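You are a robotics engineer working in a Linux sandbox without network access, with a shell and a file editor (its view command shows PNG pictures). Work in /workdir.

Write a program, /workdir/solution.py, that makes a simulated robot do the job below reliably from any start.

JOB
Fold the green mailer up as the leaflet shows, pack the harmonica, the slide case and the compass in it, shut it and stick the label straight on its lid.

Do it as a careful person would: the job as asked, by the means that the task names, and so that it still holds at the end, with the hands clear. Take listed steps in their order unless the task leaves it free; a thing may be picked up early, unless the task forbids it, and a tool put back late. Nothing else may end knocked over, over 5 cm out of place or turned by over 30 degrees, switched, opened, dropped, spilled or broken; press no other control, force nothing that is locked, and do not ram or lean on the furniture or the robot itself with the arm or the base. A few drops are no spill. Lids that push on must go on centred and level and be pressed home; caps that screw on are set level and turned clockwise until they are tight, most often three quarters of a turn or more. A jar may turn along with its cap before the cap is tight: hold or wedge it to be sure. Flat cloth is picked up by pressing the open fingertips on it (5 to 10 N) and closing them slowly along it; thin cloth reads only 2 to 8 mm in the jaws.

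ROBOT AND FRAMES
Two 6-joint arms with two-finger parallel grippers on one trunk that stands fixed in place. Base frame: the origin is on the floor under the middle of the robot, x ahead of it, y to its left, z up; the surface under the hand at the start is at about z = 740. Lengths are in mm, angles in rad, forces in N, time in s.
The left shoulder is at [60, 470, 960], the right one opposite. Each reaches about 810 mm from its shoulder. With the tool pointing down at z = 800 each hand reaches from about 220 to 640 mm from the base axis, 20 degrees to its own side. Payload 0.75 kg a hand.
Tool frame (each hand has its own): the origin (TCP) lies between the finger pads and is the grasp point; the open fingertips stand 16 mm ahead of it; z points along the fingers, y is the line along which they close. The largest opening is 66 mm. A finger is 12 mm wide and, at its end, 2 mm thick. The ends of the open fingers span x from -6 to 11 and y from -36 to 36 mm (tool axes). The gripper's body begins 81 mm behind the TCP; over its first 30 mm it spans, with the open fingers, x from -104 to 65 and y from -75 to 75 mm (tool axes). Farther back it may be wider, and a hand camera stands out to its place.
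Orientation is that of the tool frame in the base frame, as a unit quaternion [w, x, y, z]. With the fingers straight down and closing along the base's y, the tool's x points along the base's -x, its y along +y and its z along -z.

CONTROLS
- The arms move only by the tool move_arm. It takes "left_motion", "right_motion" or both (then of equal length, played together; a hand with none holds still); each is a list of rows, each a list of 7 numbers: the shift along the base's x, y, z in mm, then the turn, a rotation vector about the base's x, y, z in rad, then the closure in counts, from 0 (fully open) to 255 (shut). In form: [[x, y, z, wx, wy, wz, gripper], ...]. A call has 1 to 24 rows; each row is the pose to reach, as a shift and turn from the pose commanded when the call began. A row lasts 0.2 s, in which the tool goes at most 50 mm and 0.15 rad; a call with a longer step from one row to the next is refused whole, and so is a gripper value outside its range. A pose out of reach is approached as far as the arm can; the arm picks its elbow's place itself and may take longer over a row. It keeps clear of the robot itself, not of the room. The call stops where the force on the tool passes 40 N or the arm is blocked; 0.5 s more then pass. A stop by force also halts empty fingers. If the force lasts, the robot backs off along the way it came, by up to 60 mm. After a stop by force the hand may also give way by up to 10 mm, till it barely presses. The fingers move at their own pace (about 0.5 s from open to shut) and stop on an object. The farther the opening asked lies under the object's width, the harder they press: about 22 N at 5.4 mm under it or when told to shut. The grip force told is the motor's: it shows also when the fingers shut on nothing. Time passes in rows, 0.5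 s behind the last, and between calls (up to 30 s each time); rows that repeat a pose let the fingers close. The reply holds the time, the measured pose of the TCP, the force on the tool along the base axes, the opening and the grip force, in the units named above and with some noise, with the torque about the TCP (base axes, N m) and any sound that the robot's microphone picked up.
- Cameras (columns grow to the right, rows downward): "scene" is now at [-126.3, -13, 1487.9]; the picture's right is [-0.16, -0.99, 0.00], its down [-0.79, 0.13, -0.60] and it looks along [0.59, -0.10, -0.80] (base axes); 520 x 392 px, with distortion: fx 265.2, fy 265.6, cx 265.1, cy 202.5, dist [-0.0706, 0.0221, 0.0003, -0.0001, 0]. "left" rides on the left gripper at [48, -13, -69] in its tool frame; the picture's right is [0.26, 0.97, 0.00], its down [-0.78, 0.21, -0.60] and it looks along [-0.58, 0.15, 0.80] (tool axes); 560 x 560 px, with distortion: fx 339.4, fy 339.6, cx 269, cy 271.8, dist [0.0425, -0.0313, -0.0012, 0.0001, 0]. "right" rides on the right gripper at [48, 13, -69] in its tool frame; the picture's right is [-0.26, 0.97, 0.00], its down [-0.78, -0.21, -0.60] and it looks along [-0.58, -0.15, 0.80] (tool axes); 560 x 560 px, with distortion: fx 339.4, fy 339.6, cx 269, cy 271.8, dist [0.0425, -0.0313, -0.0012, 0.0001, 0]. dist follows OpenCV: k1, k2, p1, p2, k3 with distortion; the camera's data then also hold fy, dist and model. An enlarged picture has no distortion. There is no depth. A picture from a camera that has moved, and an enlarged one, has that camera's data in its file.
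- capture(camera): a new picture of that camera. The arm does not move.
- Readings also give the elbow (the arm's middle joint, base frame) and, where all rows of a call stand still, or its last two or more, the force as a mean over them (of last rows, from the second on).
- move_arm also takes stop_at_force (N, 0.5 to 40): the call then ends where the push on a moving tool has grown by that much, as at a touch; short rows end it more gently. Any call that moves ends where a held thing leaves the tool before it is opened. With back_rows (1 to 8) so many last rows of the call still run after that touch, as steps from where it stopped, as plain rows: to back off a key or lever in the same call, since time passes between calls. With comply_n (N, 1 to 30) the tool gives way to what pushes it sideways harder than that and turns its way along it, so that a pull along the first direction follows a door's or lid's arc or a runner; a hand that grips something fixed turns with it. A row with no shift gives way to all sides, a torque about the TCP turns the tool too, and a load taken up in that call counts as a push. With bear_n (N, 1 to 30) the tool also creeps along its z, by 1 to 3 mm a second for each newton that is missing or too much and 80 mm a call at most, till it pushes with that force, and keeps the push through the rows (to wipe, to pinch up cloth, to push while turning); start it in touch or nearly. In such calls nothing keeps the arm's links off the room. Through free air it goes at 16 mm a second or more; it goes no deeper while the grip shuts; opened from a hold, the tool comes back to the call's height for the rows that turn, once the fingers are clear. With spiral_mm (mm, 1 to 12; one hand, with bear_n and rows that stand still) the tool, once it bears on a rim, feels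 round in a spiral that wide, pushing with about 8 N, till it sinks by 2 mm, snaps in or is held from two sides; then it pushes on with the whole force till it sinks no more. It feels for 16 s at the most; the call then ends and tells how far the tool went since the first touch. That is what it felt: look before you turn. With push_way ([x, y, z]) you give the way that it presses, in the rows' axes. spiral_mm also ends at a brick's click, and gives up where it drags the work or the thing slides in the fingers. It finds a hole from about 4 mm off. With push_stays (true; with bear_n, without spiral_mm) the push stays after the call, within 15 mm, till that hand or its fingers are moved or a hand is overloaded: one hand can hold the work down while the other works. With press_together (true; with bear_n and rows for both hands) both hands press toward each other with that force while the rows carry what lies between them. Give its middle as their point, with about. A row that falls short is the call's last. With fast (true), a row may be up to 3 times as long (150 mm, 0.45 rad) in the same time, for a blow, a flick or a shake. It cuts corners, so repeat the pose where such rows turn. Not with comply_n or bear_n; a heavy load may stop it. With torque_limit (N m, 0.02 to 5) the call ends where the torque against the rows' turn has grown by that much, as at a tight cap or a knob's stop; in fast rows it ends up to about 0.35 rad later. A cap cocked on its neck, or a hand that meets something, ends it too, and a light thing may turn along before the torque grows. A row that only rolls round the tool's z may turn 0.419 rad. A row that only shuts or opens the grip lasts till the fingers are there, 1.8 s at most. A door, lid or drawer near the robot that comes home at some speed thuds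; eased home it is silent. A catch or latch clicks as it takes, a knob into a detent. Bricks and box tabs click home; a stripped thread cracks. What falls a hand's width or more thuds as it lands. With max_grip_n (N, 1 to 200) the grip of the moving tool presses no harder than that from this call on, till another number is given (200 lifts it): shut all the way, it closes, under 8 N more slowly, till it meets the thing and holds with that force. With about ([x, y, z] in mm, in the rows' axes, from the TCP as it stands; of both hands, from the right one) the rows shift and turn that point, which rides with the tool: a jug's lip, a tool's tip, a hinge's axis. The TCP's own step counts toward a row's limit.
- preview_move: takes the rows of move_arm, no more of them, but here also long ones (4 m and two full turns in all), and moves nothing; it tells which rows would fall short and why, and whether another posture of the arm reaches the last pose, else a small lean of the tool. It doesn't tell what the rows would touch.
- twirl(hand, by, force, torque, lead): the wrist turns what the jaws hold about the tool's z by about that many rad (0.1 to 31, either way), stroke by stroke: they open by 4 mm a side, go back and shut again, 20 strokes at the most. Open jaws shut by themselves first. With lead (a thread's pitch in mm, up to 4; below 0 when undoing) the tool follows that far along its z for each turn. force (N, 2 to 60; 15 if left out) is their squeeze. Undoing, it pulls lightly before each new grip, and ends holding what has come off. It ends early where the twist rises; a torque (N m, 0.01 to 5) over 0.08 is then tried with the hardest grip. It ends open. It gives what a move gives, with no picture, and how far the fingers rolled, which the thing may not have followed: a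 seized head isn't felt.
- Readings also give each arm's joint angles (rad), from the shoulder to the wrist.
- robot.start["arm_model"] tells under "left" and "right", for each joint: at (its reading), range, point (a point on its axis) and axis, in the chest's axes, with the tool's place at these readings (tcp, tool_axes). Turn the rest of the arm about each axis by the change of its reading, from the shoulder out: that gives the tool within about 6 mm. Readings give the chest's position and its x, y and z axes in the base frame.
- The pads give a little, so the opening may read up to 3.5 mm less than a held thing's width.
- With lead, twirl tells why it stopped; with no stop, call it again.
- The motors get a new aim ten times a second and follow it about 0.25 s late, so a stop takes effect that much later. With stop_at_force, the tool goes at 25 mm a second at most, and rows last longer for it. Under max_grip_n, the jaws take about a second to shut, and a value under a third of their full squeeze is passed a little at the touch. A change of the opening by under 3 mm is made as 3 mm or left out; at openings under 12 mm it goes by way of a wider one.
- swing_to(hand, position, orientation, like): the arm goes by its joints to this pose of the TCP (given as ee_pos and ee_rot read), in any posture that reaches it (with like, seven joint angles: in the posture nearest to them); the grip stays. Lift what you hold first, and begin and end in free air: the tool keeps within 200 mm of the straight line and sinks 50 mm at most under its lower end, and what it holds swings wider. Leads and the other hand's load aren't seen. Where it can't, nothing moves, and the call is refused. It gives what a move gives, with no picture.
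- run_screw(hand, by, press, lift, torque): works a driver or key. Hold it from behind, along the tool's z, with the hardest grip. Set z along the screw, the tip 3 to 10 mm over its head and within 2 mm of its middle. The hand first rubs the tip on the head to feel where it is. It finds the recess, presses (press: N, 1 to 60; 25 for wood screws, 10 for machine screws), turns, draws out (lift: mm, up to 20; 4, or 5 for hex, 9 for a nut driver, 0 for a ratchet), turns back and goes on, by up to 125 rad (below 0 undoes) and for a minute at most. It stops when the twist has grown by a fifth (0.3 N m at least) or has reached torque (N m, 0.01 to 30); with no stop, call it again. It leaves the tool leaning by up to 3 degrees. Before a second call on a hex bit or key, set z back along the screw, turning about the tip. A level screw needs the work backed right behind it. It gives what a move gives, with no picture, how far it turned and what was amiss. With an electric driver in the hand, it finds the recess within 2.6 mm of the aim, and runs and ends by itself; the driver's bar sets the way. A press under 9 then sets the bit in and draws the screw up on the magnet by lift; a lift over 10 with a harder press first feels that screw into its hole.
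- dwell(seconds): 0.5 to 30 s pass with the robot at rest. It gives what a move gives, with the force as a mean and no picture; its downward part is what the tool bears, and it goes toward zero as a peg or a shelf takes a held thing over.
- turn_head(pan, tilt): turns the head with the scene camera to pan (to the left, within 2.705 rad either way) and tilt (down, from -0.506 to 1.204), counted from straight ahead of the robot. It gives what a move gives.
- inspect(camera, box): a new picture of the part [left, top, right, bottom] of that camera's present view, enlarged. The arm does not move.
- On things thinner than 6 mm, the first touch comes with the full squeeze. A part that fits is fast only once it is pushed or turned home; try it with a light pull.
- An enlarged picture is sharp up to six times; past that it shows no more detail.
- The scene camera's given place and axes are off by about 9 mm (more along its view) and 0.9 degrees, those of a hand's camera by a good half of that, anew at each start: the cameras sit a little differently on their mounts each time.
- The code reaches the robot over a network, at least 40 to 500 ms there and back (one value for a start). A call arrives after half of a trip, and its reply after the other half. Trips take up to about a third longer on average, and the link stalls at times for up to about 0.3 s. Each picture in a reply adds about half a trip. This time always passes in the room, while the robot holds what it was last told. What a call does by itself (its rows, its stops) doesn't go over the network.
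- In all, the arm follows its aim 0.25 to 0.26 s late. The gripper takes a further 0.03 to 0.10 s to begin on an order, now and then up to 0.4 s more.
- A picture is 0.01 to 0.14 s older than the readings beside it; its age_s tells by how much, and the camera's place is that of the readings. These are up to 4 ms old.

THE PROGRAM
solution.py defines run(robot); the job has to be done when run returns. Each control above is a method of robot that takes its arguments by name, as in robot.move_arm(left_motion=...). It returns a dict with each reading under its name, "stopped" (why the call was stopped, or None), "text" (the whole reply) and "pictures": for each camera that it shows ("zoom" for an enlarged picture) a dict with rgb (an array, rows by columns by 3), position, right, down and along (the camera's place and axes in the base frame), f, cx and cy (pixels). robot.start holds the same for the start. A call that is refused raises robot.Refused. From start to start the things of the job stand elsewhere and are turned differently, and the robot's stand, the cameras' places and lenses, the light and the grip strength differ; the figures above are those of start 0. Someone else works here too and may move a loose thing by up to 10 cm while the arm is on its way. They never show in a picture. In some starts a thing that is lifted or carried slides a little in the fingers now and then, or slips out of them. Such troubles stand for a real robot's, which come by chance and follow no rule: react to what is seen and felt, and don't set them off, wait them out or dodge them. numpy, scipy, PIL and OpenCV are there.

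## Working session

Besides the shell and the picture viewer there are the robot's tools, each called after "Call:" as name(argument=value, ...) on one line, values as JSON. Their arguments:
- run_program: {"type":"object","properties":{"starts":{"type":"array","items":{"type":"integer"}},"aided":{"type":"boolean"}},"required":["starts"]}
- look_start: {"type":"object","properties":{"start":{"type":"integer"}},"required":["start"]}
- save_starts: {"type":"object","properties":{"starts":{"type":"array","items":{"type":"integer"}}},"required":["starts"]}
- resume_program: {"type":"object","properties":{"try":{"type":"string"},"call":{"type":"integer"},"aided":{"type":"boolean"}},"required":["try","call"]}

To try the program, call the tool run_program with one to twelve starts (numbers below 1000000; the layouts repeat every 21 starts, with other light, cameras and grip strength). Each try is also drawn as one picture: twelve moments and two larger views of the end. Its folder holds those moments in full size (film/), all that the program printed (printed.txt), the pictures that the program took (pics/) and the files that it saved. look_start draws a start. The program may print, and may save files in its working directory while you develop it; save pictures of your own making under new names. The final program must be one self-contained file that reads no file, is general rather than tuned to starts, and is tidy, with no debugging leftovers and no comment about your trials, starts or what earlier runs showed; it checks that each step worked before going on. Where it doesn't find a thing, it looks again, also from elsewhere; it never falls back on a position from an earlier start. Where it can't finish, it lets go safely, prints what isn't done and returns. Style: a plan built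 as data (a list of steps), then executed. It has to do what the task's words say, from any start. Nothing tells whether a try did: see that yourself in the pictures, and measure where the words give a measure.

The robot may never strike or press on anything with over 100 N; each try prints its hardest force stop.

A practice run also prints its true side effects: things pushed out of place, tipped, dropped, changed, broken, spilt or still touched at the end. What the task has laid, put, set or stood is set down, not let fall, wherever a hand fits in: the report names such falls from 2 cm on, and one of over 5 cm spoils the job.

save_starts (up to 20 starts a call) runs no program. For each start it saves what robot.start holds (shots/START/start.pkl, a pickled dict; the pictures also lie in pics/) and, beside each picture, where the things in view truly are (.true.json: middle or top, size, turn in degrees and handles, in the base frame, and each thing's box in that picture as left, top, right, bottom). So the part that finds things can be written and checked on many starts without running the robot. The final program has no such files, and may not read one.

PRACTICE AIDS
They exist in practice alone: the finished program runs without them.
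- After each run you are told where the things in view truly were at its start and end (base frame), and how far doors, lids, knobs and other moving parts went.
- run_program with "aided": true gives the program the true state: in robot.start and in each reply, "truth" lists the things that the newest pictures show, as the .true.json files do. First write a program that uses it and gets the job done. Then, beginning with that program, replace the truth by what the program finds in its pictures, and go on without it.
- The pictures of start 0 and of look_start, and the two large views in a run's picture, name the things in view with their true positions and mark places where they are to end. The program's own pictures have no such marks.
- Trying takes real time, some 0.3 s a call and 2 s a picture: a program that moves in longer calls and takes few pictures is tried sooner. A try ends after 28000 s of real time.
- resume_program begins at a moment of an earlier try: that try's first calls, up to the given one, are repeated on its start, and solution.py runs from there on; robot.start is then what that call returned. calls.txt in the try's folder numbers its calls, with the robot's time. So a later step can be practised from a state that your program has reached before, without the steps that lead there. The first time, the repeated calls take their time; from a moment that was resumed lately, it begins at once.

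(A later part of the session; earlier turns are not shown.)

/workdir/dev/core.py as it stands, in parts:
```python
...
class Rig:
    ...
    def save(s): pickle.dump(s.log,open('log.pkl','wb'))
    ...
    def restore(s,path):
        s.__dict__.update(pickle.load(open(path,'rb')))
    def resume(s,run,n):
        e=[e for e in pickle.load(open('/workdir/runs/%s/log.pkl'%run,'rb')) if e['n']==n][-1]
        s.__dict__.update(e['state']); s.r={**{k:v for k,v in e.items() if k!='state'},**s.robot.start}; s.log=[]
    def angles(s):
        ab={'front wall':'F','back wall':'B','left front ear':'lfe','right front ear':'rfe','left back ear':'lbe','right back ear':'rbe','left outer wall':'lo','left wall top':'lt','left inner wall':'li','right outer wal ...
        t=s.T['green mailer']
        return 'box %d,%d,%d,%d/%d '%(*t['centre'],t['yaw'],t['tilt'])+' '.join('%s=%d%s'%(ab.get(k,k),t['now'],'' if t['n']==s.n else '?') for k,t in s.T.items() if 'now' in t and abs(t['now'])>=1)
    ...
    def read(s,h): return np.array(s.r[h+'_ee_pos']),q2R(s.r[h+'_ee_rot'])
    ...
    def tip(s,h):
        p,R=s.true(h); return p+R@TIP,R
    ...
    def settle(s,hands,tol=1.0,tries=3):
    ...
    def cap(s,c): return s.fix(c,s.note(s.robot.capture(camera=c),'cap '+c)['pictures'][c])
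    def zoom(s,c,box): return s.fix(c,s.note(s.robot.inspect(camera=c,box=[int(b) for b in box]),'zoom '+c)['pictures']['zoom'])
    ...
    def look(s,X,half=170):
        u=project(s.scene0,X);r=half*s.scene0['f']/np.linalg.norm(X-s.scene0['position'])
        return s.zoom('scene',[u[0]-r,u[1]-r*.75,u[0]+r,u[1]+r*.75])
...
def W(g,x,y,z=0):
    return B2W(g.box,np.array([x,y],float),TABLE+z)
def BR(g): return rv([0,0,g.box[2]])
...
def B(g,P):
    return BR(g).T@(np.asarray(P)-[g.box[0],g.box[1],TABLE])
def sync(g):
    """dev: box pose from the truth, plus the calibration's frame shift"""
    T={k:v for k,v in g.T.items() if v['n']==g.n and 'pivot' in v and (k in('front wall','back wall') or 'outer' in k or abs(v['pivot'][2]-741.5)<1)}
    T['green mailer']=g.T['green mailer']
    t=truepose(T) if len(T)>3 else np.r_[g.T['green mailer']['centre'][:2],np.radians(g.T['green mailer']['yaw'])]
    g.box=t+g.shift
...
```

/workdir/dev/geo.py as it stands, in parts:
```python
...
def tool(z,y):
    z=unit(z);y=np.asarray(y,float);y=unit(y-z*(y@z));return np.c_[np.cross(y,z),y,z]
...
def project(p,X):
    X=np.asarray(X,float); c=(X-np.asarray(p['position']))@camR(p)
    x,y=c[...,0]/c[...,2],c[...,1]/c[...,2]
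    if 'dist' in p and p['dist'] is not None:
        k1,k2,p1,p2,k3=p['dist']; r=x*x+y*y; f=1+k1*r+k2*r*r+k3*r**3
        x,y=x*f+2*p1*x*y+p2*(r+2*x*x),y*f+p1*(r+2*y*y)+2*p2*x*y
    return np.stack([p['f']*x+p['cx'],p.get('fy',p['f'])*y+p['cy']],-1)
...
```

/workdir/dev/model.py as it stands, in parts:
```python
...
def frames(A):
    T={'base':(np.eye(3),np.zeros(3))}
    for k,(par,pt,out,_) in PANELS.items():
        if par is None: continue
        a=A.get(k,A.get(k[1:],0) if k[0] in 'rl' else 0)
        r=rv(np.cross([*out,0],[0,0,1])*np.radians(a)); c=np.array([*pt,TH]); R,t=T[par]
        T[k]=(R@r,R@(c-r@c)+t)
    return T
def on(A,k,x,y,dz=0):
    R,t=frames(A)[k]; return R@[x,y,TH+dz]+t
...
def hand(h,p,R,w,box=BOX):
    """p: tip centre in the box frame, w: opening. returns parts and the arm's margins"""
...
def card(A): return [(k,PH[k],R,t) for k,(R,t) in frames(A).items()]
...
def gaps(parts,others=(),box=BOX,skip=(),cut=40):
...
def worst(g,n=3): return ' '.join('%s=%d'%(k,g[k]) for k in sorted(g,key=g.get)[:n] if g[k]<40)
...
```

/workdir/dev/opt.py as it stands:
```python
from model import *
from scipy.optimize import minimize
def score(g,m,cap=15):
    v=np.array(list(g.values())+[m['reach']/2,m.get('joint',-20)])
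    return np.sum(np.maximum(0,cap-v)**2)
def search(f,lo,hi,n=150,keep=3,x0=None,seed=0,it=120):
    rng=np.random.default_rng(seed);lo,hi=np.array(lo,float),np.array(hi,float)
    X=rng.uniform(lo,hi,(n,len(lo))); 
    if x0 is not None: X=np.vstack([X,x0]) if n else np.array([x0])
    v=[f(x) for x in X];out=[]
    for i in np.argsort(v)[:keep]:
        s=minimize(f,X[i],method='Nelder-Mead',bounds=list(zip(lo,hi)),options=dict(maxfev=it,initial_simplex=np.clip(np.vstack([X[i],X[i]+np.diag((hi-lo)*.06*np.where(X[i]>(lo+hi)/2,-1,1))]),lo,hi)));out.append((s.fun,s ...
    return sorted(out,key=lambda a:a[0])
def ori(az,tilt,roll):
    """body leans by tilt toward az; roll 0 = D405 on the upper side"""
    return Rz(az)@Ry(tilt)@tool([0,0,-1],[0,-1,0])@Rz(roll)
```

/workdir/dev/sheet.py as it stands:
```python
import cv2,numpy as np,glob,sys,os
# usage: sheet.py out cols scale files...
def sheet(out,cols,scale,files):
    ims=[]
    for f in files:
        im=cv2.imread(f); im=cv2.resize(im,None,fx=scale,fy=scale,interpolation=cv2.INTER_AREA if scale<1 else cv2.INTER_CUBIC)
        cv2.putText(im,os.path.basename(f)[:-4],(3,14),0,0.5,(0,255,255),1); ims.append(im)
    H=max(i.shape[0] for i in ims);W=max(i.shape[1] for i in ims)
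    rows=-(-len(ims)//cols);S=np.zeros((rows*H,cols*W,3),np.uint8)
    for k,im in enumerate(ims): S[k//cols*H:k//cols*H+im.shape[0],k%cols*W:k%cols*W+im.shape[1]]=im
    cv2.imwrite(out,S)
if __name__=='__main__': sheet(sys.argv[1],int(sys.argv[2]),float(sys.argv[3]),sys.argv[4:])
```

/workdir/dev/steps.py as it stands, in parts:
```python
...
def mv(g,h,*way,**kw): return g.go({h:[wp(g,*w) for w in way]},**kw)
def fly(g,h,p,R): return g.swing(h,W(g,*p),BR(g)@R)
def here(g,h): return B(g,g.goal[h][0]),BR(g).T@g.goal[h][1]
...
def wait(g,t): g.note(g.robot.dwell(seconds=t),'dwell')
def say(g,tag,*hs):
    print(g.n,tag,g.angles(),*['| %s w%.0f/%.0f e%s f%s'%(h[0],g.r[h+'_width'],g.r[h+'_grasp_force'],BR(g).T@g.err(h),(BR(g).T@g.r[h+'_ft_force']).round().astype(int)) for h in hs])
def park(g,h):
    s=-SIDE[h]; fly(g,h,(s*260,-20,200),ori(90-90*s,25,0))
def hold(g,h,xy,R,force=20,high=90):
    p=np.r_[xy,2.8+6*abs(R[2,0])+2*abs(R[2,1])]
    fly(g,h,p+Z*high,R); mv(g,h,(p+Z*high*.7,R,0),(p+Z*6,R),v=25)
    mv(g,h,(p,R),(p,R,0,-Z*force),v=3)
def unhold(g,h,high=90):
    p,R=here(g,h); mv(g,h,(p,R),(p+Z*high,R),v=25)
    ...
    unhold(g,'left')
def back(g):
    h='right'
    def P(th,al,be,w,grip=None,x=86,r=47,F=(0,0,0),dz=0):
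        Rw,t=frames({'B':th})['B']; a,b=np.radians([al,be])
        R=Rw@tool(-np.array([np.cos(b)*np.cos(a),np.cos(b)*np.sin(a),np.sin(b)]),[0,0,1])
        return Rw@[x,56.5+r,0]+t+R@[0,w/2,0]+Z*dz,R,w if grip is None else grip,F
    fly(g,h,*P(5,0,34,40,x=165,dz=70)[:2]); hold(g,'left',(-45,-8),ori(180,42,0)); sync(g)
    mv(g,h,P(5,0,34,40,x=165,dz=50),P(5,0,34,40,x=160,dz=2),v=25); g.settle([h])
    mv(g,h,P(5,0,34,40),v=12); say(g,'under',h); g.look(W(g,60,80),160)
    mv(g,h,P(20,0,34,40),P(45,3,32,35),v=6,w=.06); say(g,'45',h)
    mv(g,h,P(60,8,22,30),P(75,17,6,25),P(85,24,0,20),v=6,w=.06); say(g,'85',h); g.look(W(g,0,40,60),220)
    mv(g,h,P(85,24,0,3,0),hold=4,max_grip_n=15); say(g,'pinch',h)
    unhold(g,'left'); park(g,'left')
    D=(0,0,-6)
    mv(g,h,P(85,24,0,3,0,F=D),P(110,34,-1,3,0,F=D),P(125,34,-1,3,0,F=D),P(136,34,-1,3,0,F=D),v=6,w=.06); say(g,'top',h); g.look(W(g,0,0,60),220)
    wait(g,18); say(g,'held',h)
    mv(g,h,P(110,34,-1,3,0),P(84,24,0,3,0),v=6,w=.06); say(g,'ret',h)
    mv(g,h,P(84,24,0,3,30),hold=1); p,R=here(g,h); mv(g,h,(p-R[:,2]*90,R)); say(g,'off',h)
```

View /workdir/pics/a.png

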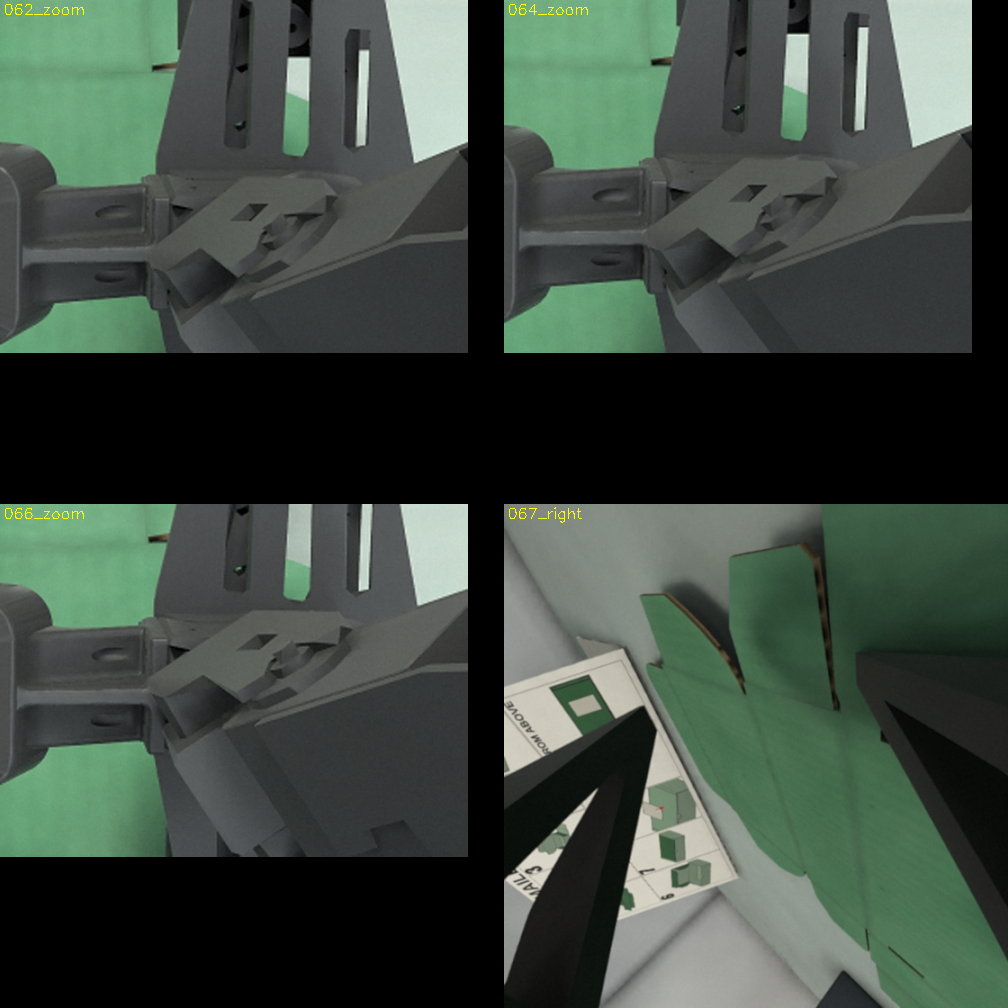

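```bash
cd /workdir
cd dev; cat > t1.py <<'E'
from opt import *
box=(356,0,-np.pi/2)
for xy in [(10,20),(20,10),(30,25)]:
  for az in (180,200,215):
    for roll in (90,-90,0):
      R=ori(az,45,roll);parts,m=hand('left',[*xy,4],R,0,box)
      out=[]
      for th in (60,88):
        g=gaps(parts,card({'B':th}),box,skip=('f+/base','f-/base'))
        out.append(worst(g,2))
      print(xy,az,roll,'reach',int(m['reach']),'joint',int(m.get('joint',-99)),out)
E
python t1.py
```

```text
(10, 20) 180 90 reach 137 joint 19 ['l:cam/B=1 l:cam/L=3', 'l:cam/B=-8 l:cam/L=-8']
(10, 20) 180 -90 reach 133 joint 23 ['l:d405/lw=-20 l:d405/L=-19', 'l:brk/lw=-12 l:brk/L=-11']
(10, 20) 180 0 reach 134 joint 23 ['l:rail/L=-1 l:rail/lw=2', 'l:rail/L=0 l:rail/lw=0']
(10, 20) 200 90 reach 163 joint 26 ['l:rail/lo=12 l:rail/base=12', 'l:cam/B=1 l:cam/L=1']
(10, 20) 200 -90 reach 162 joint 26 ['l:d405/lw=-4 l:d405/L=0', 'l:d405/lw=-4 l:d405/L=-2']
(10, 20) 200 0 reach 161 joint 26 ['l:rail/lbe=15 l:rail/B=15', 'l:rail/lw=-6 l:rail/L=-6']
(10, 20) 215 90 reach 168 joint 5 ['l:rail/lo=11 l:rail/base=12', 'l:rail/lo=11 l:rail/base=12']
(10, 20) 215 -90 reach 168 joint 2 ['l:rail/lo=11 l:rail/base=12', 'l:d405/lw=-17 l:d405/L=3']
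(10, 20) 215 0 reach 166 joint 3 ['l:cam/base=18 l:cam/F=18', 'l:rail/L=6 l:rail/lw=8']
(20, 10) 180 90 reach 136 joint 18 ['l:cam/B=10 l:cam/L=10', 'l:cam/B=-13 l:cam/L=-12']
(20, 10) 180 -90 reach 133 joint 23 ['l:d405/lw=-13 l:d405/L=-12', 'l:brk/L=-6 l:brk/lw=-5']
(20, 10) 180 0 reach 134 joint 23 ['l:rail/L=3 l:rail/B=5', 'l:rail/L=0 l:rail/B=0']
(20, 10) 200 90 reach 161 joint 26 ['l:rail/base=12 l:rail/lo=12', 'l:cam/L=10 l:cam/B=10']
(20, 10) 200 -90 reach 160 joint 26 ['l:d405/lw=-1 l:d405/L=0', 'l:d405/L=-14 l:d405/lw=-14']
(20, 10) 200 0 reach 159 joint 26 ['l:cam/base=18 l:cam/F=18', 'l:rail/L=-1 l:rail/B=4']
(20, 10) 215 90 reach 164 joint 14 ['l:d405/robot=8 l:rail/F=12', 'l:d405/robot=8 l:rail/F=12']
(20, 10) 215 -90 reach 165 joint 11 ['l:rail/F=12 l:rail/lo=12', 'l:d405/lw=-8 l:d405/L=0']
(20, 10) 215 0 reach 163 joint 10 ['l:cam/base=18 l:cam/F=18', 'l:rail/L=16 l:d405/T=16']
(30, 25) 180 90 reach 119 joint 12 ['l:cam/L=-1 l:cam/B=-1', 'l:cam/B=-3 l:cam/L=-3']
(30, 25) 180 -90 reach 116 joint 20 ['l:d405/lw=-6 l:d405/L=-5', 'l:brk/L=0 l:brk/lw=0']
(30, 25) 180 0 reach 116 joint 21 ['l:rail/L=-1 l:rail/B=7', 'l:body/lw=-1 l:body/L=-1']
(30, 25) 200 90 reach 144 joint 24 ['l:rail/base=14 l:rail/lo=14', 'l:cam/L=-2 l:cam/B=-2']
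(30, 25) 200 -90 reach 143 joint 24 ['l:d405/lw=-11 l:d405/L=-10', 'l:d405/L=-4 l:d405/lw=-4']
(30, 25) 200 0 reach 142 joint 24 ['l:rail/L=14 l:rail/B=14', 'l:rail/L=0 l:rail/B=0']
(30, 25) 215 90 reach 148 joint 16 ['l:rail/F=12 l:rail/base=13', 'l:rail/F=12 l:rail/base=13']
(30, 25) 215 -90 reach 149 joint 12 ['l:d405/lw=9 l:d405/L=9', 'l:d405/L=-10 l:d405/lw=-9']
(30, 25) 215 0 reach 147 joint 13 ['l:cam/base=18 l:cam/F=18', 'l:rail/L=1 l:d405/L=7']
```

```bash
cd /workdir; python - <<'E'
s=open('dev/steps.py').read()
s=s[:s.index('def back(g):')]
s+='''def spat(out,lean):
    """open gripper leaning outward, lower finger as a spatula, D405 to the front"""
    out=np.array([*out,0.]); t=np.radians(lean); return tool(-out*np.sin(t)-Z*np.cos(t),Z*np.sign(out[0]))
def low(R): return -R[:,1]*np.sign(R[2,1])
def edgelift(g,h,hinge,out,r,top,lean=40,w=40,push=5,dwell=3):
    R=spat(out,lean); o=np.array([*out,0.]); c=np.r_[hinge,1.4]
    def P(th,dr=0,dz=0,fr=0,ft=0):
        t=np.radians(th); e=o*np.cos(t)+Z*np.sin(t); n=Z*np.cos(t)-o*np.sin(t)
        return (c+(r+dr)*e+Z*dz-low(R)*w/2,R,w,-fr*e+ft*n)
    fly(g,h,*P(0,8,70)[:2]); mv(g,h,P(0,8,50),P(0,5,5),v=25); g.settle([h])
    mv(g,h,P(0,4,0,0,-3),P(0,0,0,push+2,-3),v=2.5); say(g,'edge',h)
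    mv(g,h,*[P(t,0,0,push,1) for t in np.linspace(0,top,int(top/8)+1)],v=4); say(g,'lift',h); wait(g,dwell)
    mv(g,h,P(top),P(top,12,-5),v=8); say(g,'left',h)
def back(g):
    h='right'
    def P(th,al,be,w,grip=None,x=86,r=47,F=(0,0,0),dz=0):
        Rw,t=frames({'B':th})['B']; a,b=np.radians([al,be])
        R=Rw@tool(-np.array([np.cos(b)*np.cos(a),np.cos(b)*np.sin(a),np.sin(b)]),[0,0,1])
        return Rw@[x,56.5+r,0]+t+R@[0,w/2,0]+Z*dz,R,w if grip is None else grip,F
    hold(g,'left',(20,10),ori(215,45,0),15); sync(g)
    edgelift(g,h,(95,82),(1,0),53,50)
    mv(g,h,P(0,0,34,46,x=160,r=35,dz=12),P(0,0,34,46,x=152,r=35,dz=4),v=12); g.settle([h]); g.look(W(g,110,80),90)
    mv(g,h,P(0,0,34,46,x=125,r=40,dz=4),P(5,0,34,46,x=105),P(8,0,34,46),v=6); say(g,'under',h); g.look(W(g,60,80),160)
    mv(g,h,P(20,0,34,40),P(45,3,32,35),v=6,w=.06); say(g,'45',h)
    mv(g,h,P(60,8,22,30),P(75,17,6,25),P(85,24,0,20),v=6,w=.06); say(g,'85',h); g.look(W(g,0,40,60),220)
    mv(g,h,P(85,24,0,3,0),hold=4,max_grip_n=22); say(g,'pinch',h)
    D=(0,0,-10)
    mv(g,h,P(85,24,0,3,0,F=D))
    unhold(g,'left',40); say(g,'unhold',h); park(g,'left')
    mv(g,h,P(110,34,-1,3,0,F=D),P(125,34,-1,3,0,F=D),P(138,34,-1,3,0,F=D),v=6,w=.06); say(g,'top',h); g.look(W(g,0,0,60),220)
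    wait(g,18); say(g,'held',h)
    mv(g,h,P(110,34,-1,3,0),P(84,24,0,3,0),v=6,w=.06); say(g,'ret',h)
    mv(g,h,P(84,24,0,3,30),hold=1); p,R=here(g,h); mv(g,h,(p-R[:,2]*90,R)); say(g,'off',h)
'''
open('dev/steps.py','w').write(s)
E
cat > solution.py <<'E'
import sys; sys.path.insert(0,'/workdir/dev')
from steps import *
def run(robot):
    g=Rig(robot); g.restore('/workdir/runs/008_start11/state_cal.pkl')
    try:
        back(g); sync(g)
    finally: g.save()
E
cd dev; python -c "
from steps import *
print(spat((1,0),40), spat((-1,0),40))"
```

```text
[[ 0.  -0.8 -0.6]
 [-1.   0.  -0. ]
 [ 0.   0.6 -0.8]] [[-0.  -0.8  0.6]
 [-1.   0.  -0. ]
 [ 0.  -0.6 -0.8]]
```

Call:
resume_program(try="008_start11", call=35, aided=true)

```text
start 11: the program crashed; ended at 118 s after 27 calls; force stops 0; side effects: none; picture: runs/024_start11/film.png
truly, at the start (base frame, mm): green mailer middle [356.0, -4.0, 741.0], turned -90.0 degrees; harmonica middle [379.0, -297.0, 757.0], turned 5.0 degrees; green mailer inside top [360.0, -4.0, 743.0], turned -90.0 degrees; slide case middle [365.0, -468.0, 756.0], turned 6.0 degrees; compass middle [402.0, -382.0, 756.0], turned -18.0 degrees; label middle [367.0, 372.0, 815.0], turned -97.0 degrees; green mailer front wall middle [271.0, -4.0, 741.0], turned to 0.0 degrees (shut 90.0, open 0.0); green mailer left front ear middle [272.0, 116.0, 741.0], turned to -0.0 degrees (shut 90.0, open 0.0); green mailer left outer wall middle [357.0, 123.0, 741.0], turned to -0.0 degrees (shut 90.0, open 0.0); green mailer right front ear middle [271.0, -123.0, 741.0], turned to -0.0 degrees (shut 90.0, open 0.0); green mailer back wall middle [442.0, -5.0, 741.0], turned to -0.0 degrees (shut 90.0, open 0.0);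 green mailer right outer wall middle [355.0, -132.0, 741.0], turned to -0.0 degrees (shut 90.0, open 0.0); green mailer left wall top middle [357.0, 156.0, 741.0], turned to 0.0 degrees (shut 90.0, open 0.0); green mailer left back ear middle [441.0, 115.0, 741.0], turned to 0.0 degrees (shut 90.0, open 0.0); green mailer right wall top middle [355.0, -164.0, 741.0], turned to 0.0 degrees (shut 90.0, open 0.0); green mailer left inner wall middle [357.0, 187.0, 741.0], turned to 0.0 degrees (shut 90.0, open 0.0)
truly, at the end (base frame, mm): green mailer middle [355.0, -2.0, 741.0], turned -90.0 degrees; harmonica middle [379.0, -297.0, 757.0], turned 5.0 degrees; green mailer inside top [359.0, -2.0, 743.0], turned -90.0 degrees; slide case middle [365.0, -468.0, 756.0], turned 6.0 degrees; compass middle [402.0, -382.0, 756.0], turned -18.0 degrees; label middle [367.0, 372.0, 815.0], turned -97.0 degrees; green mailer right outer wall middle [355.0, -130.0, 742.0], turned to 0.0 degrees (shut 90.0, open 0.0); green mailer right back ear middle [439.0, -122.0, 742.0], turned to 0.0 degrees (shut 90.0, open 0.0); green mailer right wall top middle [355.0, -162.0, 742.0], turned to -0.0 degrees (shut 90.0, open 0.0); green mailer right inner wall middle [355.0, -194.0, 742.0], turned to -0.0 degrees (shut 90.0, open 0.0); green mailer right front ear middle [271.0, -122.0, 742.0], turned to 0.0 degrees (shut 90.0, open 0.0); green mailer back wall middle [441.0, -2.0, 741.0], turned to -0.0 degrees (shut 90.0, open 0.0); green mailer right lid wing middle [525.0, -110.0, 742.0], turned to 0.0 degrees (shut 90.0, open 0.0); green mailer front wall middle [270.0, -2.0, 742.0], turned to 0.0 degrees (shut 90.0, open 0.0); green mailer lid middle [524.0, -2.0, 742.0],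 turned to 0.0 degrees (shut 90.0, open 0.0); label feeder middle [412.0, 366.0, 777.0], turned -97.0 degrees
truly, parts that move: green mailer front wall turns from 90 (shut) to 0 (open) degrees: 0 at the start, 0 to 0 on the way, 0 at the end; green mailer left front ear turns from 90 (shut) to 0 (open) degrees: -0 at the start, -0 to -0 on the way, 0 at the end; green mailer left outer wall turns from 90 (shut) to 0 (open) degrees: -0 at the start, -0 to -0 on the way, 0 at the end; green mailer right front ear turns from 90 (shut) to 0 (open) degrees: -0 at the start, -0 to -0 on the way, 0 at the end; green mailer back wall turns from 90 (shut) to 0 (open) degrees: -0 at the start, -0 to -0 on the way, -0 at the end; green mailer right outer wall turns from 90 (shut) to 0 (open) degrees: -0 at the start, -0 to -0 on the way, 0 at the end; green mailer left wall top turns from 90 (shut) to 0 (open) degrees: 0 at the start, 0 to 0 on the way, 0 at the end; green mailer left back ear turns from 90 (shut) to 0 (open) degrees: 0 at the start, 0 to 0 on the way, 0 at the end
44 edge box 355,-2,741,-90/0  | r w41/2 e[-1.8 -1.4 -0.3] f[12 -7  8]
45 lift box 355,-2,741,-90/0  | r w40/0 e[-5.2 -5.4 -2.3] f[ 1 -1 -4]
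47 left box 355,-2,741,-90/0  | r w40/0 e[ 0.5 -1.1 -1.5] f[-3  6 -4]
53 under box 355,-2,741,-90/0  | r w46/0 e[ 0.6  1.1 -0.4] f[ 4 -5  3]
55 45 box 355,-2,741,-90/0  | r w36/0 e[ 0.9  0.4 -1.2] f[-2  5 -3]
56 85 box 355,-2,741,-90/0  | r w20/0 e[ 0.7  0.4 -0.5] f[ 1 -1 -3]
58 pinch box 355,-2,741,-90/0  | r w0/16 e[ 1.4 -0.5 -0.5] f[ 2 -6  3]
60 unhold box 355,-2,741,-90/0  | r w0/17 e[  7.   -9.3 -18.9] f[-1  1  2]
  [62] right hand out of reach, approached as far as the arm can: row 9 (row 9: joint 6 at its end (1 is at the shoulder); short by 6.0 mm and 0.052 rad)
Traceback (most recent call last):
  File "solution.py", line 6, in run
    back(g); sync(g)
    ~~~~^^^
  File "/workdir/dev/steps.py", line 77, in back
    mv(g,h,P(110,34,-1,3,0,F=D),P(125,34,-1,3,0,F=D),P(138,34,-1,3,0,F=D),v=6,w=.06); say(g,'top',h); g.look(W(g,0,0,60),220)
    ~~^^^^^^^^^^^^^^^^^^^^^^^^^^^^^^^^^^^^^^^^^^^^^^^^^^^^^^^^^^^^^^^^^^^^^^^^^^^^^^
  File "/workdir/dev/steps.py", line 7, in mv
    def mv(g,h,*way,**kw): return g.go({h:[wp(g,*w) for w in way]},**kw)
                                  ~~~~^^^^^^^^^^^^^^^^^^^^^^^^^^^^^^^^^^
  File "/workdir/dev/core.py", line 120, in go
    return s.follow(P,**kw)
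           ~~~~~~~~^^^^^^^^
  File "/workdir/dev/core.py", line 107, in follow
    return s.send(C,**kw)
           ~~~~~~^^^^^^^^
  File "/workdir/dev/core.py", line 92, in send
    if short and 'short by 0.' not in r['text']: raise RuntimeError('short')
                                                 ^^^^^^^^^^^^^^^^^^^^^^^^^^^
RuntimeError: short
```

```bash
cd /workdir; cat > solution.py <<'E'
import sys; sys.path.insert(0,'/workdir/dev')
from steps import *
def run(robot):
    g=Rig(robot); g.resume('024_start11',44)
    try:
        h='right'; R=spat((1,0),40); o=np.array([1,0,0.]); c=np.r_[95,82,1.4]; r=53; w=40
        def P(th,dr=0,dz=0,fr=0,ft=0):
            t=np.radians(th); e=o*np.cos(t)+Z*np.sin(t); n=Z*np.cos(t)-o*np.sin(t)
            return (c+(r+dr)*e+Z*dz-low(R)*w/2,R,w,-fr*e+ft*n)
        def see():
            p=g.cap(h); u=project(p,g.tip(h)[0]+BR(g)@low(R)*w/2); g.zoom(h,[u[0]-50,u[1]-50,u[0]+50,u[1]+50])
        see()
        for th in (0,3,6,10,15,20):
            mv(g,h,P(th,0,0,5,1),v=4); say(g,'%d'%th,h); print(g.T['right back ear']['now'],B(g,g.tip(h)[0])+low(R)*w/2)
            if th in(0,6,15): see()
    finally: g.save()
E
```

```text
(no output)
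```

Call:
resume_program(try="024_start11", call=44, aided=true)

```text
start 11: the program ran to its end; ended at 89 s after 14 calls; force stops 0; side effects: ml box is still touched; picture: runs/025_start11/film.png
truly, at the start (base frame, mm): green mailer middle [356.0, -4.0, 741.0], turned -90.0 degrees; harmonica middle [379.0, -297.0, 757.0], turned 5.0 degrees; green mailer inside top [360.0, -4.0, 743.0], turned -90.0 degrees; slide case middle [365.0, -468.0, 756.0], turned 6.0 degrees; compass middle [402.0, -382.0, 756.0], turned -18.0 degrees; label middle [367.0, 372.0, 815.0], turned -97.0 degrees; green mailer front wall middle [271.0, -4.0, 741.0], turned to 0.0 degrees (shut 90.0, open 0.0); green mailer left front ear middle [272.0, 116.0, 741.0], turned to -0.0 degrees (shut 90.0, open 0.0); green mailer left outer wall middle [357.0, 123.0, 741.0], turned to -0.0 degrees (shut 90.0, open 0.0); green mailer right front ear middle [271.0, -123.0, 741.0], turned to -0.0 degrees (shut 90.0, open 0.0); green mailer back wall middle [442.0, -5.0, 741.0], turned to -0.0 degrees (shut 90.0, open 0.0); green mailer right outer wall middle [355.0, -132.0, 741.0], turned to -0.0 degrees (shut 90.0, open 0.0); green mailer left wall top middle [357.0, 156.0, 741.0], turned to 0.0 degrees (shut 90.0, open 0.0); green mailer left back ear middle [441.0, 115.0, 741.0], turned to 0.0 degrees (shut 90.0, open 0.0); green mailer right wall top middle [355.0, -164.0, 741.0], turned to 0.0 degrees (shut 90.0, open 0.0); green mailer left inner wall middle [357.0, 187.0, 741.0], turned to 0.0 degrees (shut 90.0, open 0.0)
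truly, at the end (base frame, mm): green mailer middle [355.0, -2.0, 741.0], turned -90.0 degrees; harmonica middle [379.0, -297.0, 757.0], turned 5.0 degrees; slide case middle [365.0, -468.0, 756.0], turned 6.0 degrees; compass middle [402.0, -382.0, 756.0], turned -18.0 degrees; label middle [367.0, 372.0, 815.0], turned -97.0 degrees; green mailer right back ear middle [439.0, -122.0, 742.0], turned to 0.9 degrees (shut 90.0, open 0.0); green mailer back wall middle [440.0, -2.0, 742.0], turned to 0.0 degrees (shut 90.0, open 0.0); green mailer right outer wall middle [355.0, -129.0, 742.0], turned to 0.0 degrees (shut 90.0, open 0.0); green mailer right wall top middle [355.0, -162.0, 742.0], turned to -0.0 degrees (shut 90.0, open 0.0); green mailer front wall middle [270.0, -2.0, 742.0], turned to 0.0 degrees (shut 90.0, open 0.0); green mailer right inner wall middle [355.0, -194.0, 742.0], turned to -0.0 degrees (shut 90.0, open 0.0); green mailer right lid wing middle [525.0, -110.0, 742.0], turned to 0.0 degrees (shut 90.0, open 0.0); green mailer right front ear middle [270.0, -122.0, 742.0], turned to 0.0 degrees (shut 90.0, open 0.0); green mailer left outer wall middle [355.0, 126.0, 742.0], turned to 0.0 degrees (shut 90.0, open 0.0); green mailer left back ear middle [439.0, 118.0, 742.0], turned to 0.0 degrees (shut 90.0, open 0.0); green mailer left front ear middle [271.0, 118.0, 742.0], turned to 0.0 degrees (shut 90.0, open 0.0)
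truly, parts that move: green mailer front wall turns from 90 (shut) to 0 (open) degrees: 0 at the start, 0 to 0 on the way, 0 at the end; green mailer left front ear turns from 90 (shut) to 0 (open) degrees: -0 at the start, -0 to -0 on the way, 0 at the end; green mailer left outer wall turns from 90 (shut) to 0 (open) degrees: -0 at the start, -0 to -0 on the way, 0 at the end; green mailer right front ear turns from 90 (shut) to 0 (open) degrees: -0 at the start, -0 to -0 on the way, 0 at the end; green mailer back wall turns from 90 (shut) to 0 (open) degrees: -0 at the start, -0 to -0 on the way, 0 at the end; green mailer right outer wall turns from 90 (shut) to 0 (open) degrees: -0 at the start, -0 to -0 on the way, 0 at the end; green mailer left wall top turns from 90 (shut) to 0 (open) degrees: 0 at the start, 0 to 0 on the way, 0 at the end; green mailer left back ear turns from 90 (shut) to 0 (open) degrees: 0 at the start, 0 to 0 on the way, 0 at the end
47 0 box 355,-2,741,-90/0  | r w41/3 e[-2.3 -0.1  0.9] f[ 7 -3 -3]
0.4 [145.7  81.9   2.3]
50 3 box 355,-2,741,-90/0 rbe=3 | r w41/3 e[-2.4  1.2  1.2] f[ 4  5 -5]
3.7 [145.5  83.2   5.4]
51 6 box 355,-2,741,-90/0  | r w40/0 e[-8.  -4.3  3.1] f[-3  5 -5]
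0.9 [139.7  77.7  10. ]
54 10 box 355,-2,741,-90/0  | r w40/0 e[-8.1 -6.3  1.8] f[-3  6 -4]
0.9 [139.1  75.7  12.4]
55 15 box 355,-2,741,-90/0  | r w40/0 e[-6.9 -6.5  0.9] f[-3  4 -4]
0.9 [139.3  75.5  16.1]
58 20 box 355,-2,741,-90/0  | r w40/0 e[-6.3 -8.  -0.6] f[ 1 -1 -5]
0.9 [138.5  74.   18.9]
```

```bash
cd /workdir; python dev/sheet.py pics/a.png 3 0.6 $(ls runs/025_start11/pics/*.png | tail -8 | sed -n '1p;2p;4p;6p;5p;8p')
```

```text
(no output)
```

View /workdir/pics/a.png

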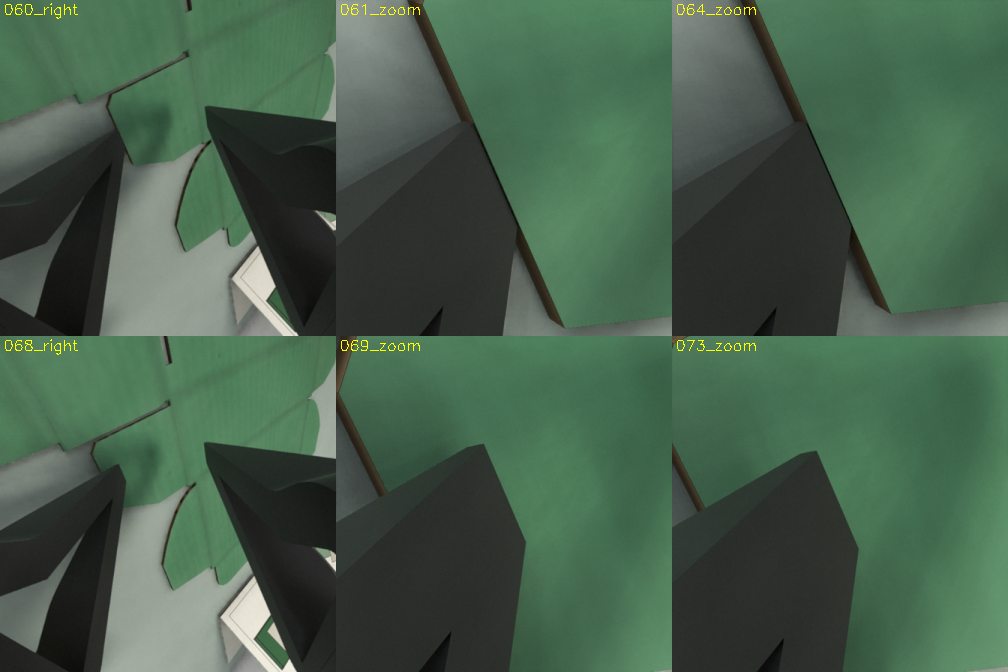

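```bash
cd /workdir; cat > solution.py <<'E'
import sys; sys.path.insert(0,'/workdir/dev')
from steps import *
def run(robot):
    g=Rig(robot); g.resume('024_start11',39)
    try:
        print(g.angles(), g.goal)
        h='right'; R=spat((1,0),10); o=np.array([1,0,0.]); c=np.r_[95,82,1.4]; r=53; w=66
        def P(th,dr=0,dz=0,fr=0,ft=0):
            t=np.radians(th); e=o*np.cos(t)+Z*np.sin(t); n=Z*np.cos(t)-o*np.sin(t)
            return (c+(r+dr)*e+Z*dz-n-low(R)*w/2,R,w,-fr*e+ft*n)
        def see():
            p=g.cap(h); u=project(p,g.tip(h)[0]+BR(g)@low(R)*w/2); g.zoom(h,[u[0]-50,u[1]-50,u[0]+50,u[1]+50])
        sync(g)
        fly(g,h,*P(0,8,70)[:2]); mv(g,h,P(0,8,50),P(0,5,5),v=25); g.settle([h])
        mv(g,h,P(0,3,0,0,-3),P(0,0,0,7,-3),v=2.5); say(g,'edge',h); see()
        for th in (0,3,6,10,15,20,25,30,40,50):
            mv(g,h,P(th,0,0,6,1),v=4); say(g,'%d'%th,h); print(g.T['right back ear']['now'],B(g,g.tip(h)[0])+low(R)*w/2)
            if th in(15,40): see()
    finally: g.save()
E
sed -n 36,45p runs/024_start11/calls.txt
```

```text
36 63.9 s swing_to
37 65.9 s move_arm
38 68.2 s move_arm
39 70.4 s swing_to
40 71.9 s move_arm
41 73.0 s move_arm
42 74.1 s move_arm
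43 75.2 s move_arm
44 77.3 s move_arm
45 80.9 s move_arm
```

Call:
resume_program(try="024_start11", call=39, aided=true)

```text
start 11: the program ran to its end; ended at 95 s after 22 calls; force stops 0; side effects: ml box is still touched; ml box right back ear is still touched; picture: runs/026_start11/film.png
truly, at the start (base frame, mm): green mailer middle [356.0, -4.0, 741.0], turned -90.0 degrees; harmonica middle [379.0, -297.0, 757.0], turned 5.0 degrees; green mailer inside top [360.0, -4.0, 743.0], turned -90.0 degrees; slide case middle [365.0, -468.0, 756.0], turned 6.0 degrees; compass middle [402.0, -382.0, 756.0], turned -18.0 degrees; label middle [367.0, 372.0, 815.0], turned -97.0 degrees; green mailer front wall middle [271.0, -4.0, 741.0], turned to 0.0 degrees (shut 90.0, open 0.0); green mailer left front ear middle [272.0, 116.0, 741.0], turned to -0.0 degrees (shut 90.0, open 0.0); green mailer left outer wall middle [357.0, 123.0, 741.0], turned to -0.0 degrees (shut 90.0, open 0.0); green mailer right front ear middle [271.0, -123.0, 741.0], turned to -0.0 degrees (shut 90.0, open 0.0); green mailer back wall middle [442.0, -5.0, 741.0], turned to -0.0 degrees (shut 90.0, open 0.0); green mailer right outer wall middle [355.0, -132.0, 741.0], turned to -0.0 degrees (shut 90.0, open 0.0); green mailer left wall top middle [357.0, 156.0, 741.0], turned to 0.0 degrees (shut 90.0, open 0.0); green mailer left back ear middle [441.0, 115.0, 741.0], turned to 0.0 degrees (shut 90.0, open 0.0); green mailer right wall top middle [355.0, -164.0, 741.0], turned to 0.0 degrees (shut 90.0, open 0.0); green mailer left inner wall middle [357.0, 187.0, 741.0], turned to 0.0 degrees (shut 90.0, open 0.0)
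truly, at the end (base frame, mm): green mailer middle [355.0, -1.0, 741.0], turned -90.0 degrees; harmonica middle [379.0, -297.0, 757.0], turned 5.0 degrees; slide case middle [365.0, -468.0, 756.0], turned 6.0 degrees; compass middle [402.0, -382.0, 756.0], turned -18.0 degrees; label middle [367.0, 372.0, 815.0], turned -97.0 degrees; green mailer right back ear middle [439.0, -112.0, 760.0], turned to 48.8 degrees (shut 90.0, open 0.0); green mailer back wall middle [440.0, -1.0, 741.0], turned to -0.0 degrees (shut 90.0, open 0.0); green mailer front wall middle [270.0, -2.0, 742.0], turned to 0.0 degrees (shut 90.0, open 0.0); green mailer right outer wall middle [355.0, -129.0, 742.0], turned to 0.0 degrees (shut 90.0, open 0.0); green mailer right lid wing middle [526.0, -109.0, 742.0], turned to 0.0 degrees (shut 90.0, open 0.0); green mailer right wall top middle [355.0, -161.0, 742.0], turned to -0.0 degrees (shut 90.0, open 0.0); green mailer right inner wall middle [355.0, -193.0, 742.0], turned to -0.0 degrees (shut 90.0, open 0.0); green mailer right front ear middle [271.0, -122.0, 742.0], turned to 0.0 degrees (shut 90.0, open 0.0); green mailer left outer wall middle [354.0, 126.0, 742.0], turned to 0.0 degrees (shut 90.0, open 0.0); green mailer lid middle [524.0, -1.0, 741.0], turned to 0.0 degrees (shut 90.0, open 0.0); green mailer left back ear middle [439.0, 119.0, 742.0], turned to 0.0 degrees (shut 90.0, open 0.0)
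truly, parts that move: green mailer front wall turns from 90 (shut) to 0 (open) degrees: 0 at the start, 0 to 0 on the way, 0 at the end; green mailer left front ear turns from 90 (shut) to 0 (open) degrees: -0 at the start, -0 to -0 on the way, 0 at the end; green mailer left outer wall turns from 90 (shut) to 0 (open) degrees: -0 at the start, -0 to -0 on the way, 0 at the end; green mailer right front ear turns from 90 (shut) to 0 (open) degrees: -0 at the start, -0 to -0 on the way, 0 at the end; green mailer back wall turns from 90 (shut) to 0 (open) degrees: -0 at the start, -0 to -0 on the way, -0 at the end; green mailer right outer wall turns from 90 (shut) to 0 (open) degrees: -0 at the start, -0 to -0 on the way, 0 at the end; green mailer left wall top turns from 90 (shut) to 0 (open) degrees: 0 at the start, 0 to 0 on the way, 0 at the end; green mailer left back ear turns from 90 (shut) to 0 (open) degrees: 0 at the start, 0 to 0 on the way, 0 at the end
box 355,-3,741,-90/0  {'left': (array([363.2, -25.4, 747. ]), array([[-0.4,  0.8,  0.4],
       [ 0.6,  0.6, -0.6],
       [-0.7,  0. , -0.7]])), 'right': (array([ 433.6, -145.7,  824.3]), array([[-1. ,  0. ,  0. ],
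       [ 0. ,  0.8,  0.6],
       [ 0. ,  0.6, -0.8]]))}
45 edge box 355,-2,741,-90/0  | r w66/0 e[-1.3 -1.9 -0.1] f[16 -8  6]
48 0 box 355,-2,741,-90/0 rbe=1 | r w66/0 e[-1.8 -1.2  1. ] f[10 -4 -4]
1.0 [146.2  80.8   1.4]
49 3 box 355,-2,741,-90/0 rbe=3 | r w66/0 e[-2.9 -0.5  0.8] f[ 5  2 -4]
3.8 [145.1  81.5   4. ]
50 6 box 355,-2,741,-90/0 rbe=7 | r w66/0 e[-2.6 -0.7  0.8] f[ 5  1 -4]
7.0 [145.2  81.3   6.7]
51 10 box 355,-2,741,-90/0 rbe=10 | r w66/0 e[-2.8 -0.5  0.4] f[ 6  0 -4]
10.7 [144.6  81.5  10. ]
52 15 box 355,-2,741,-90/0 rbe=17 | r w66/0 e[-3.1 -0.9  1.9] f[ 5  1 -3]
17.2 [143.3  81.1  16.1]
55 20 box 355,-1,741,-90/0 rbe=21 | r w66/0 e[-3.2 -1.   1.6] f[ 5  1 -3]
21.9 [141.9  81.   20.2]
56 25 box 355,-1,741,-90/0 rbe=27 | r w66/0 e[-3.5 -1.1  2. ] f[ 4  1 -3]
27.5 [139.9  80.9  24.9]
57 30 box 355,-1,741,-90/0 rbe=30 | r w66/0 e[-3.1 -0.9  0.3] f[ 6  0 -3]
30.7 [138.3  81.1  27.3]
58 40 box 355,-1,741,-90/0 rbe=40 | r w66/0 e[-2.7 -1.  -0.1] f[ 5  0 -2]
40.1 [133.6  81.   34.6]
61 50 box 355,-1,741,-90/0 rbe=48 | r w66/0 e[-2.6 -1.9 -1. ] f[10 -6  5]
48.8 [127.2  80.1  40.4]
```

```bash
cd /workdir
cd dev; cat > t1.py <<'E'
from opt import *
np.set_printoptions(precision=0,suppress=True)
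box=(356,0,-np.pi/2)
def P(th,al,be,w,x=86,r=47,s=1,flip=1):
    Rw,t=frames({'B':th})['B']; a,b=np.radians([al,be])
    R=Rw@tool(-np.array([s*np.cos(b)*np.cos(a),np.cos(b)*np.sin(a),np.sin(b)]),[0,0,s*flip])
    return Rw@[s*x,56.5+r,0]+t+R@[0,s*flip*w/2,0],R,w
for h,s in (('right',1),('left',-1)):
  for a in [(0,0,34,46),(45,3,32,35),(60,8,22,30),(75,17,6,25),(85,24,0,20),(110,34,-1,3),(125,34,-1,3),(138,34,-1,3)]:
    p,R,w=P(*a,s=s);parts,m=hand(h,p,R,w,box);g=gaps(parts,card({'B':a[0]}),box,skip=('f+/','f-/'))
    print(h,a,m['q'],int(m['reach']),worst(g,2))
E
python t1.py
```

```text
right (0, 0, 34, 46) [ 28.  49.  91.  86.  47. -40.] 130 r:rail/table=11 r:rail/ro=28
right (45, 3, 32, 35) [  35.   41.  114.  136.   46. -122.] 215 r:rail/ri=26 r:rail/table=27
right (60, 8, 22, 30) [  32.   44.  114.  130.   57. -137.] 215 r:cam/rt=19 r:cam/ri=19
right (75, 17, 6, 25) [  27.   46.  107.  108.   61. -139.] 189 r:cam/ri=17 r:cam/rt=19
right (85, 24, 0, 20) [  28.   43.  106.   99.   57. -141.] 184 r:d405/rw=18 r:rail/rw=21
right (110, 34, -1, 3) [  35.   36.  117.  117.   41. -174.] 228 r:rail/rw=12 r:d405/rw=14
right (125, 34, -1, 3) [ 39.  37. 123. 140.  46. 155.] 255 r:rail/rw=12 r:d405/rw=14
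right (138, 34, -1, 3) [ 42.  40. 126. 155.  55. 133.] 270 r:rail/ri=3 r:rail/table=5
left (0, 0, 34, 46) [ 28.  49.  91.  86.  47. -40.] 130 l:rail/table=11 l:rail/lo=28
left (45, 3, 32, 35) [  35.   41.  114.  136.   46. -122.] 215 l:rail/li=26 l:rail/table=27
left (60, 8, 22, 30) [  32.   44.  114.  130.   57. -137.] 215 l:cam/lt=19 l:cam/li=19
left (75, 17, 6, 25) [  27.   46.  107.  108.   61. -139.] 189 l:cam/li=17 l:cam/lt=19
left (85, 24, 0, 20) [  28.   43.  106.   99.   57. -141.] 184 l:d405/lw=18 l:rail/lw=21
left (110, 34, -1, 3) [  35.   36.  117.  117.   41. -174.] 228 l:rail/lw=12 l:d405/lw=14
left (125, 34, -1, 3) [ 39.  37. 123. 140.  46. 155.] 255 l:rail/lw=12 l:d405/lw=14
left (138, 34, -1, 3) [ 42.  40. 126. 155.  55. 133.] 270 l:rail/li=3 l:rail/table=5
```

```bash
cd /workdir/dev; cat > t1.py <<'E'
from opt import *
np.set_printoptions(precision=0,suppress=True)
box=(360,0,-np.pi/2)
def ev(x,th,X,r):
    R=ori(*x); p=on({'B':th},'B',X,56.5+r,-4.5)
    parts,m=hand('right',p,R,0,box); g=gaps(parts,card({'B':th,'rbe':20}),box,skip=('f+/','f-/'))
    f=gaps([(n,H,S,t-S[:,2]*0) for n,H,S,t in parts[:2]],card({'B':th,'rbe':20}),box,skip=('/L','/robot'))
    g.update({k:v+5 for k,v in f.items()}); return g,m
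for X,r in ((70,130),):
  for th in (40,60,90,115,140):
    for s,x in search(lambda x:score(*ev(x,th,X,r),cap=22),(-20,20,-180),(90,110,180),n=120,keep=3,it=60):
        g,m=ev(x,th,X,r); print(X,r,th,x,int(s),m.get('q'),int(m['reach']),worst(g,3))
print('holder')
def evh(x,xy):
    parts,m=hand('left',[*xy,5],ori(*x),0,box); g={}
    for th in (100,120,143):
        for k,v in gaps(parts,card({'B':th}),box,skip=('f+/base','f-/base','f+/lo','f-/lo','f+/F','f-/F','f+/lfe','f-/lfe')).items(): g[k]=min(v,g.get(k,99))
    return g,m
for xy in ((-60,-25),(-75,-35),(-60,-45)):
    for s,x in search(lambda x:score(*evh(x,xy),cap=20),(150,30,-180),(240,70,180),n=50,keep=2,it=40):
        g,m=evh(x,xy); print(xy,x,int(s),m.get('q'),int(m['reach']),worst(g,3))
E
time python t1.py
```

```text
70 130 40 [-20.  20.  56.] 339 [37. 48. 60. 13. 55. 17.] 44 r:f-/rw=8 r:f-/T=12 r:f+/T=15
70 130 40 [-20.  20.  56.] 339 [37. 48. 60. 13. 56. 17.] 43 r:f-/rw=8 r:f-/T=12 r:f+/T=15
70 130 40 [ -20.   39. -136.] 356 [ 34.  40.  82.  44.  32. 155.] 101 r:f+/rw=6 r:f-/rw=12 r:f+/T=17
70 130 60 [ -20.   65. -155.] 554 [ 31.  36. 104. 115.  39.  66.] 177 r:f+/rw=2 r:f-/rw=8 r:f-/T=19
70 130 60 [ 9. 77. 29.] 574 [  23.   52.   80.   89.   71. -100.] 94 r:f+/rw=2 r:f-/rw=9 r:f-/T=18
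70 130 60 [-19.  66.  25.] 578 [  31.   36.  103.  113.   40. -113.] 173 r:f-/rw=2 r:f+/rw=8 r:f-/T=18
70 130 90 [ 36.  73. 180.] 243 [26. 54. 67. 70. 89. 58.] 59 r:f-/rw=9 r:f+/rw=15 r:f-/T=20
70 130 90 [ 36.  73. 180.] 243 [26. 54. 67. 70. 89. 58.] 59 r:f-/rw=9 r:f+/rw=15 r:f-/T=20
70 130 90 [ 40.  60. 180.] 260 [28. 52. 62. 58. 88. 63.] 47 r:f-/rw=9 r:f-/T=15 r:f+/rw=16
70 130 115 [ 64.  39. 179.] 59 [38. 48. 60. 34. 91. 59.] 43 r:f-/rw=15 r:f+/rw=18 r:f-/T=20
70 130 115 [  66.   37. -180.] 59 [39. 48. 59. 32. 92. 59.] 41 r:f-/rw=15 r:f+/rw=18 r:f-/T=20
70 130 115 [  66.   37. -180.] 59 [39. 48. 59. 32. 92. 59.] 41 r:f-/rw=15 r:f+/rw=18 r:f-/T=20
70 130 140 [90. 28.  5.] 18 [  48.   46.   64.   21.   89. -131.] 53 r:f+/rw=17 r:f-/rw=20 r:f+/T=26
70 130 140 [90. 26.  5.] 18 [  49.   45.   66.   20.   87. -130.] 57 r:f+/rw=17 r:f-/rw=20 r:f+/T=25
70 130 140 [90. 26.  5.] 18 [  49.   45.   66.   19.   87. -130.] 57 r:f+/rw=17 r:f-/rw=20 r:f+/T=25
holder
(-60, -25) [206.  52. -92.] 2976 [ 52.  37. 124. 163.  34. -81.] 258 l:rail/lw=-11 l:f-/lw=-1 l:body/lw=2
(-60, -25) [194.  52.  70.] 3365 [ 47.  38. 121. 138.  35. 128.] 247 l:rail/lw=-11 l:f+/lw=-1 l:f+/L=3
(-75, -35) [207.  58. -26.] 1626 [  52.   39.  129.  166.   46. -150.] 282 l:d405/lw=2 l:f+/lw=4 l:cam/lfe=5
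(-75, -35) [205.  49. -93.] 1677 [ 51.  35. 127. 160.  32. -79.] 271 l:rail/lw=-8 l:f-/lw=-4 l:rail/table=10
(-60, -45) [203.  58. -26.] 1777 [  53.   39.  128.  164.   45. -149.] 275 l:d405/lw=-3 l:cam/lfe=5 l:cam/table=6
(-60, -45) [198.  47. 158.] 3495 [ 52.  35. 124. 148.  29.  37.] 258 l:d405/table=-14 l:rail/lw=-6 l:f-/lw=-1
real	0m9.545s
user	0m9.485s
sys	0m0.087s
```

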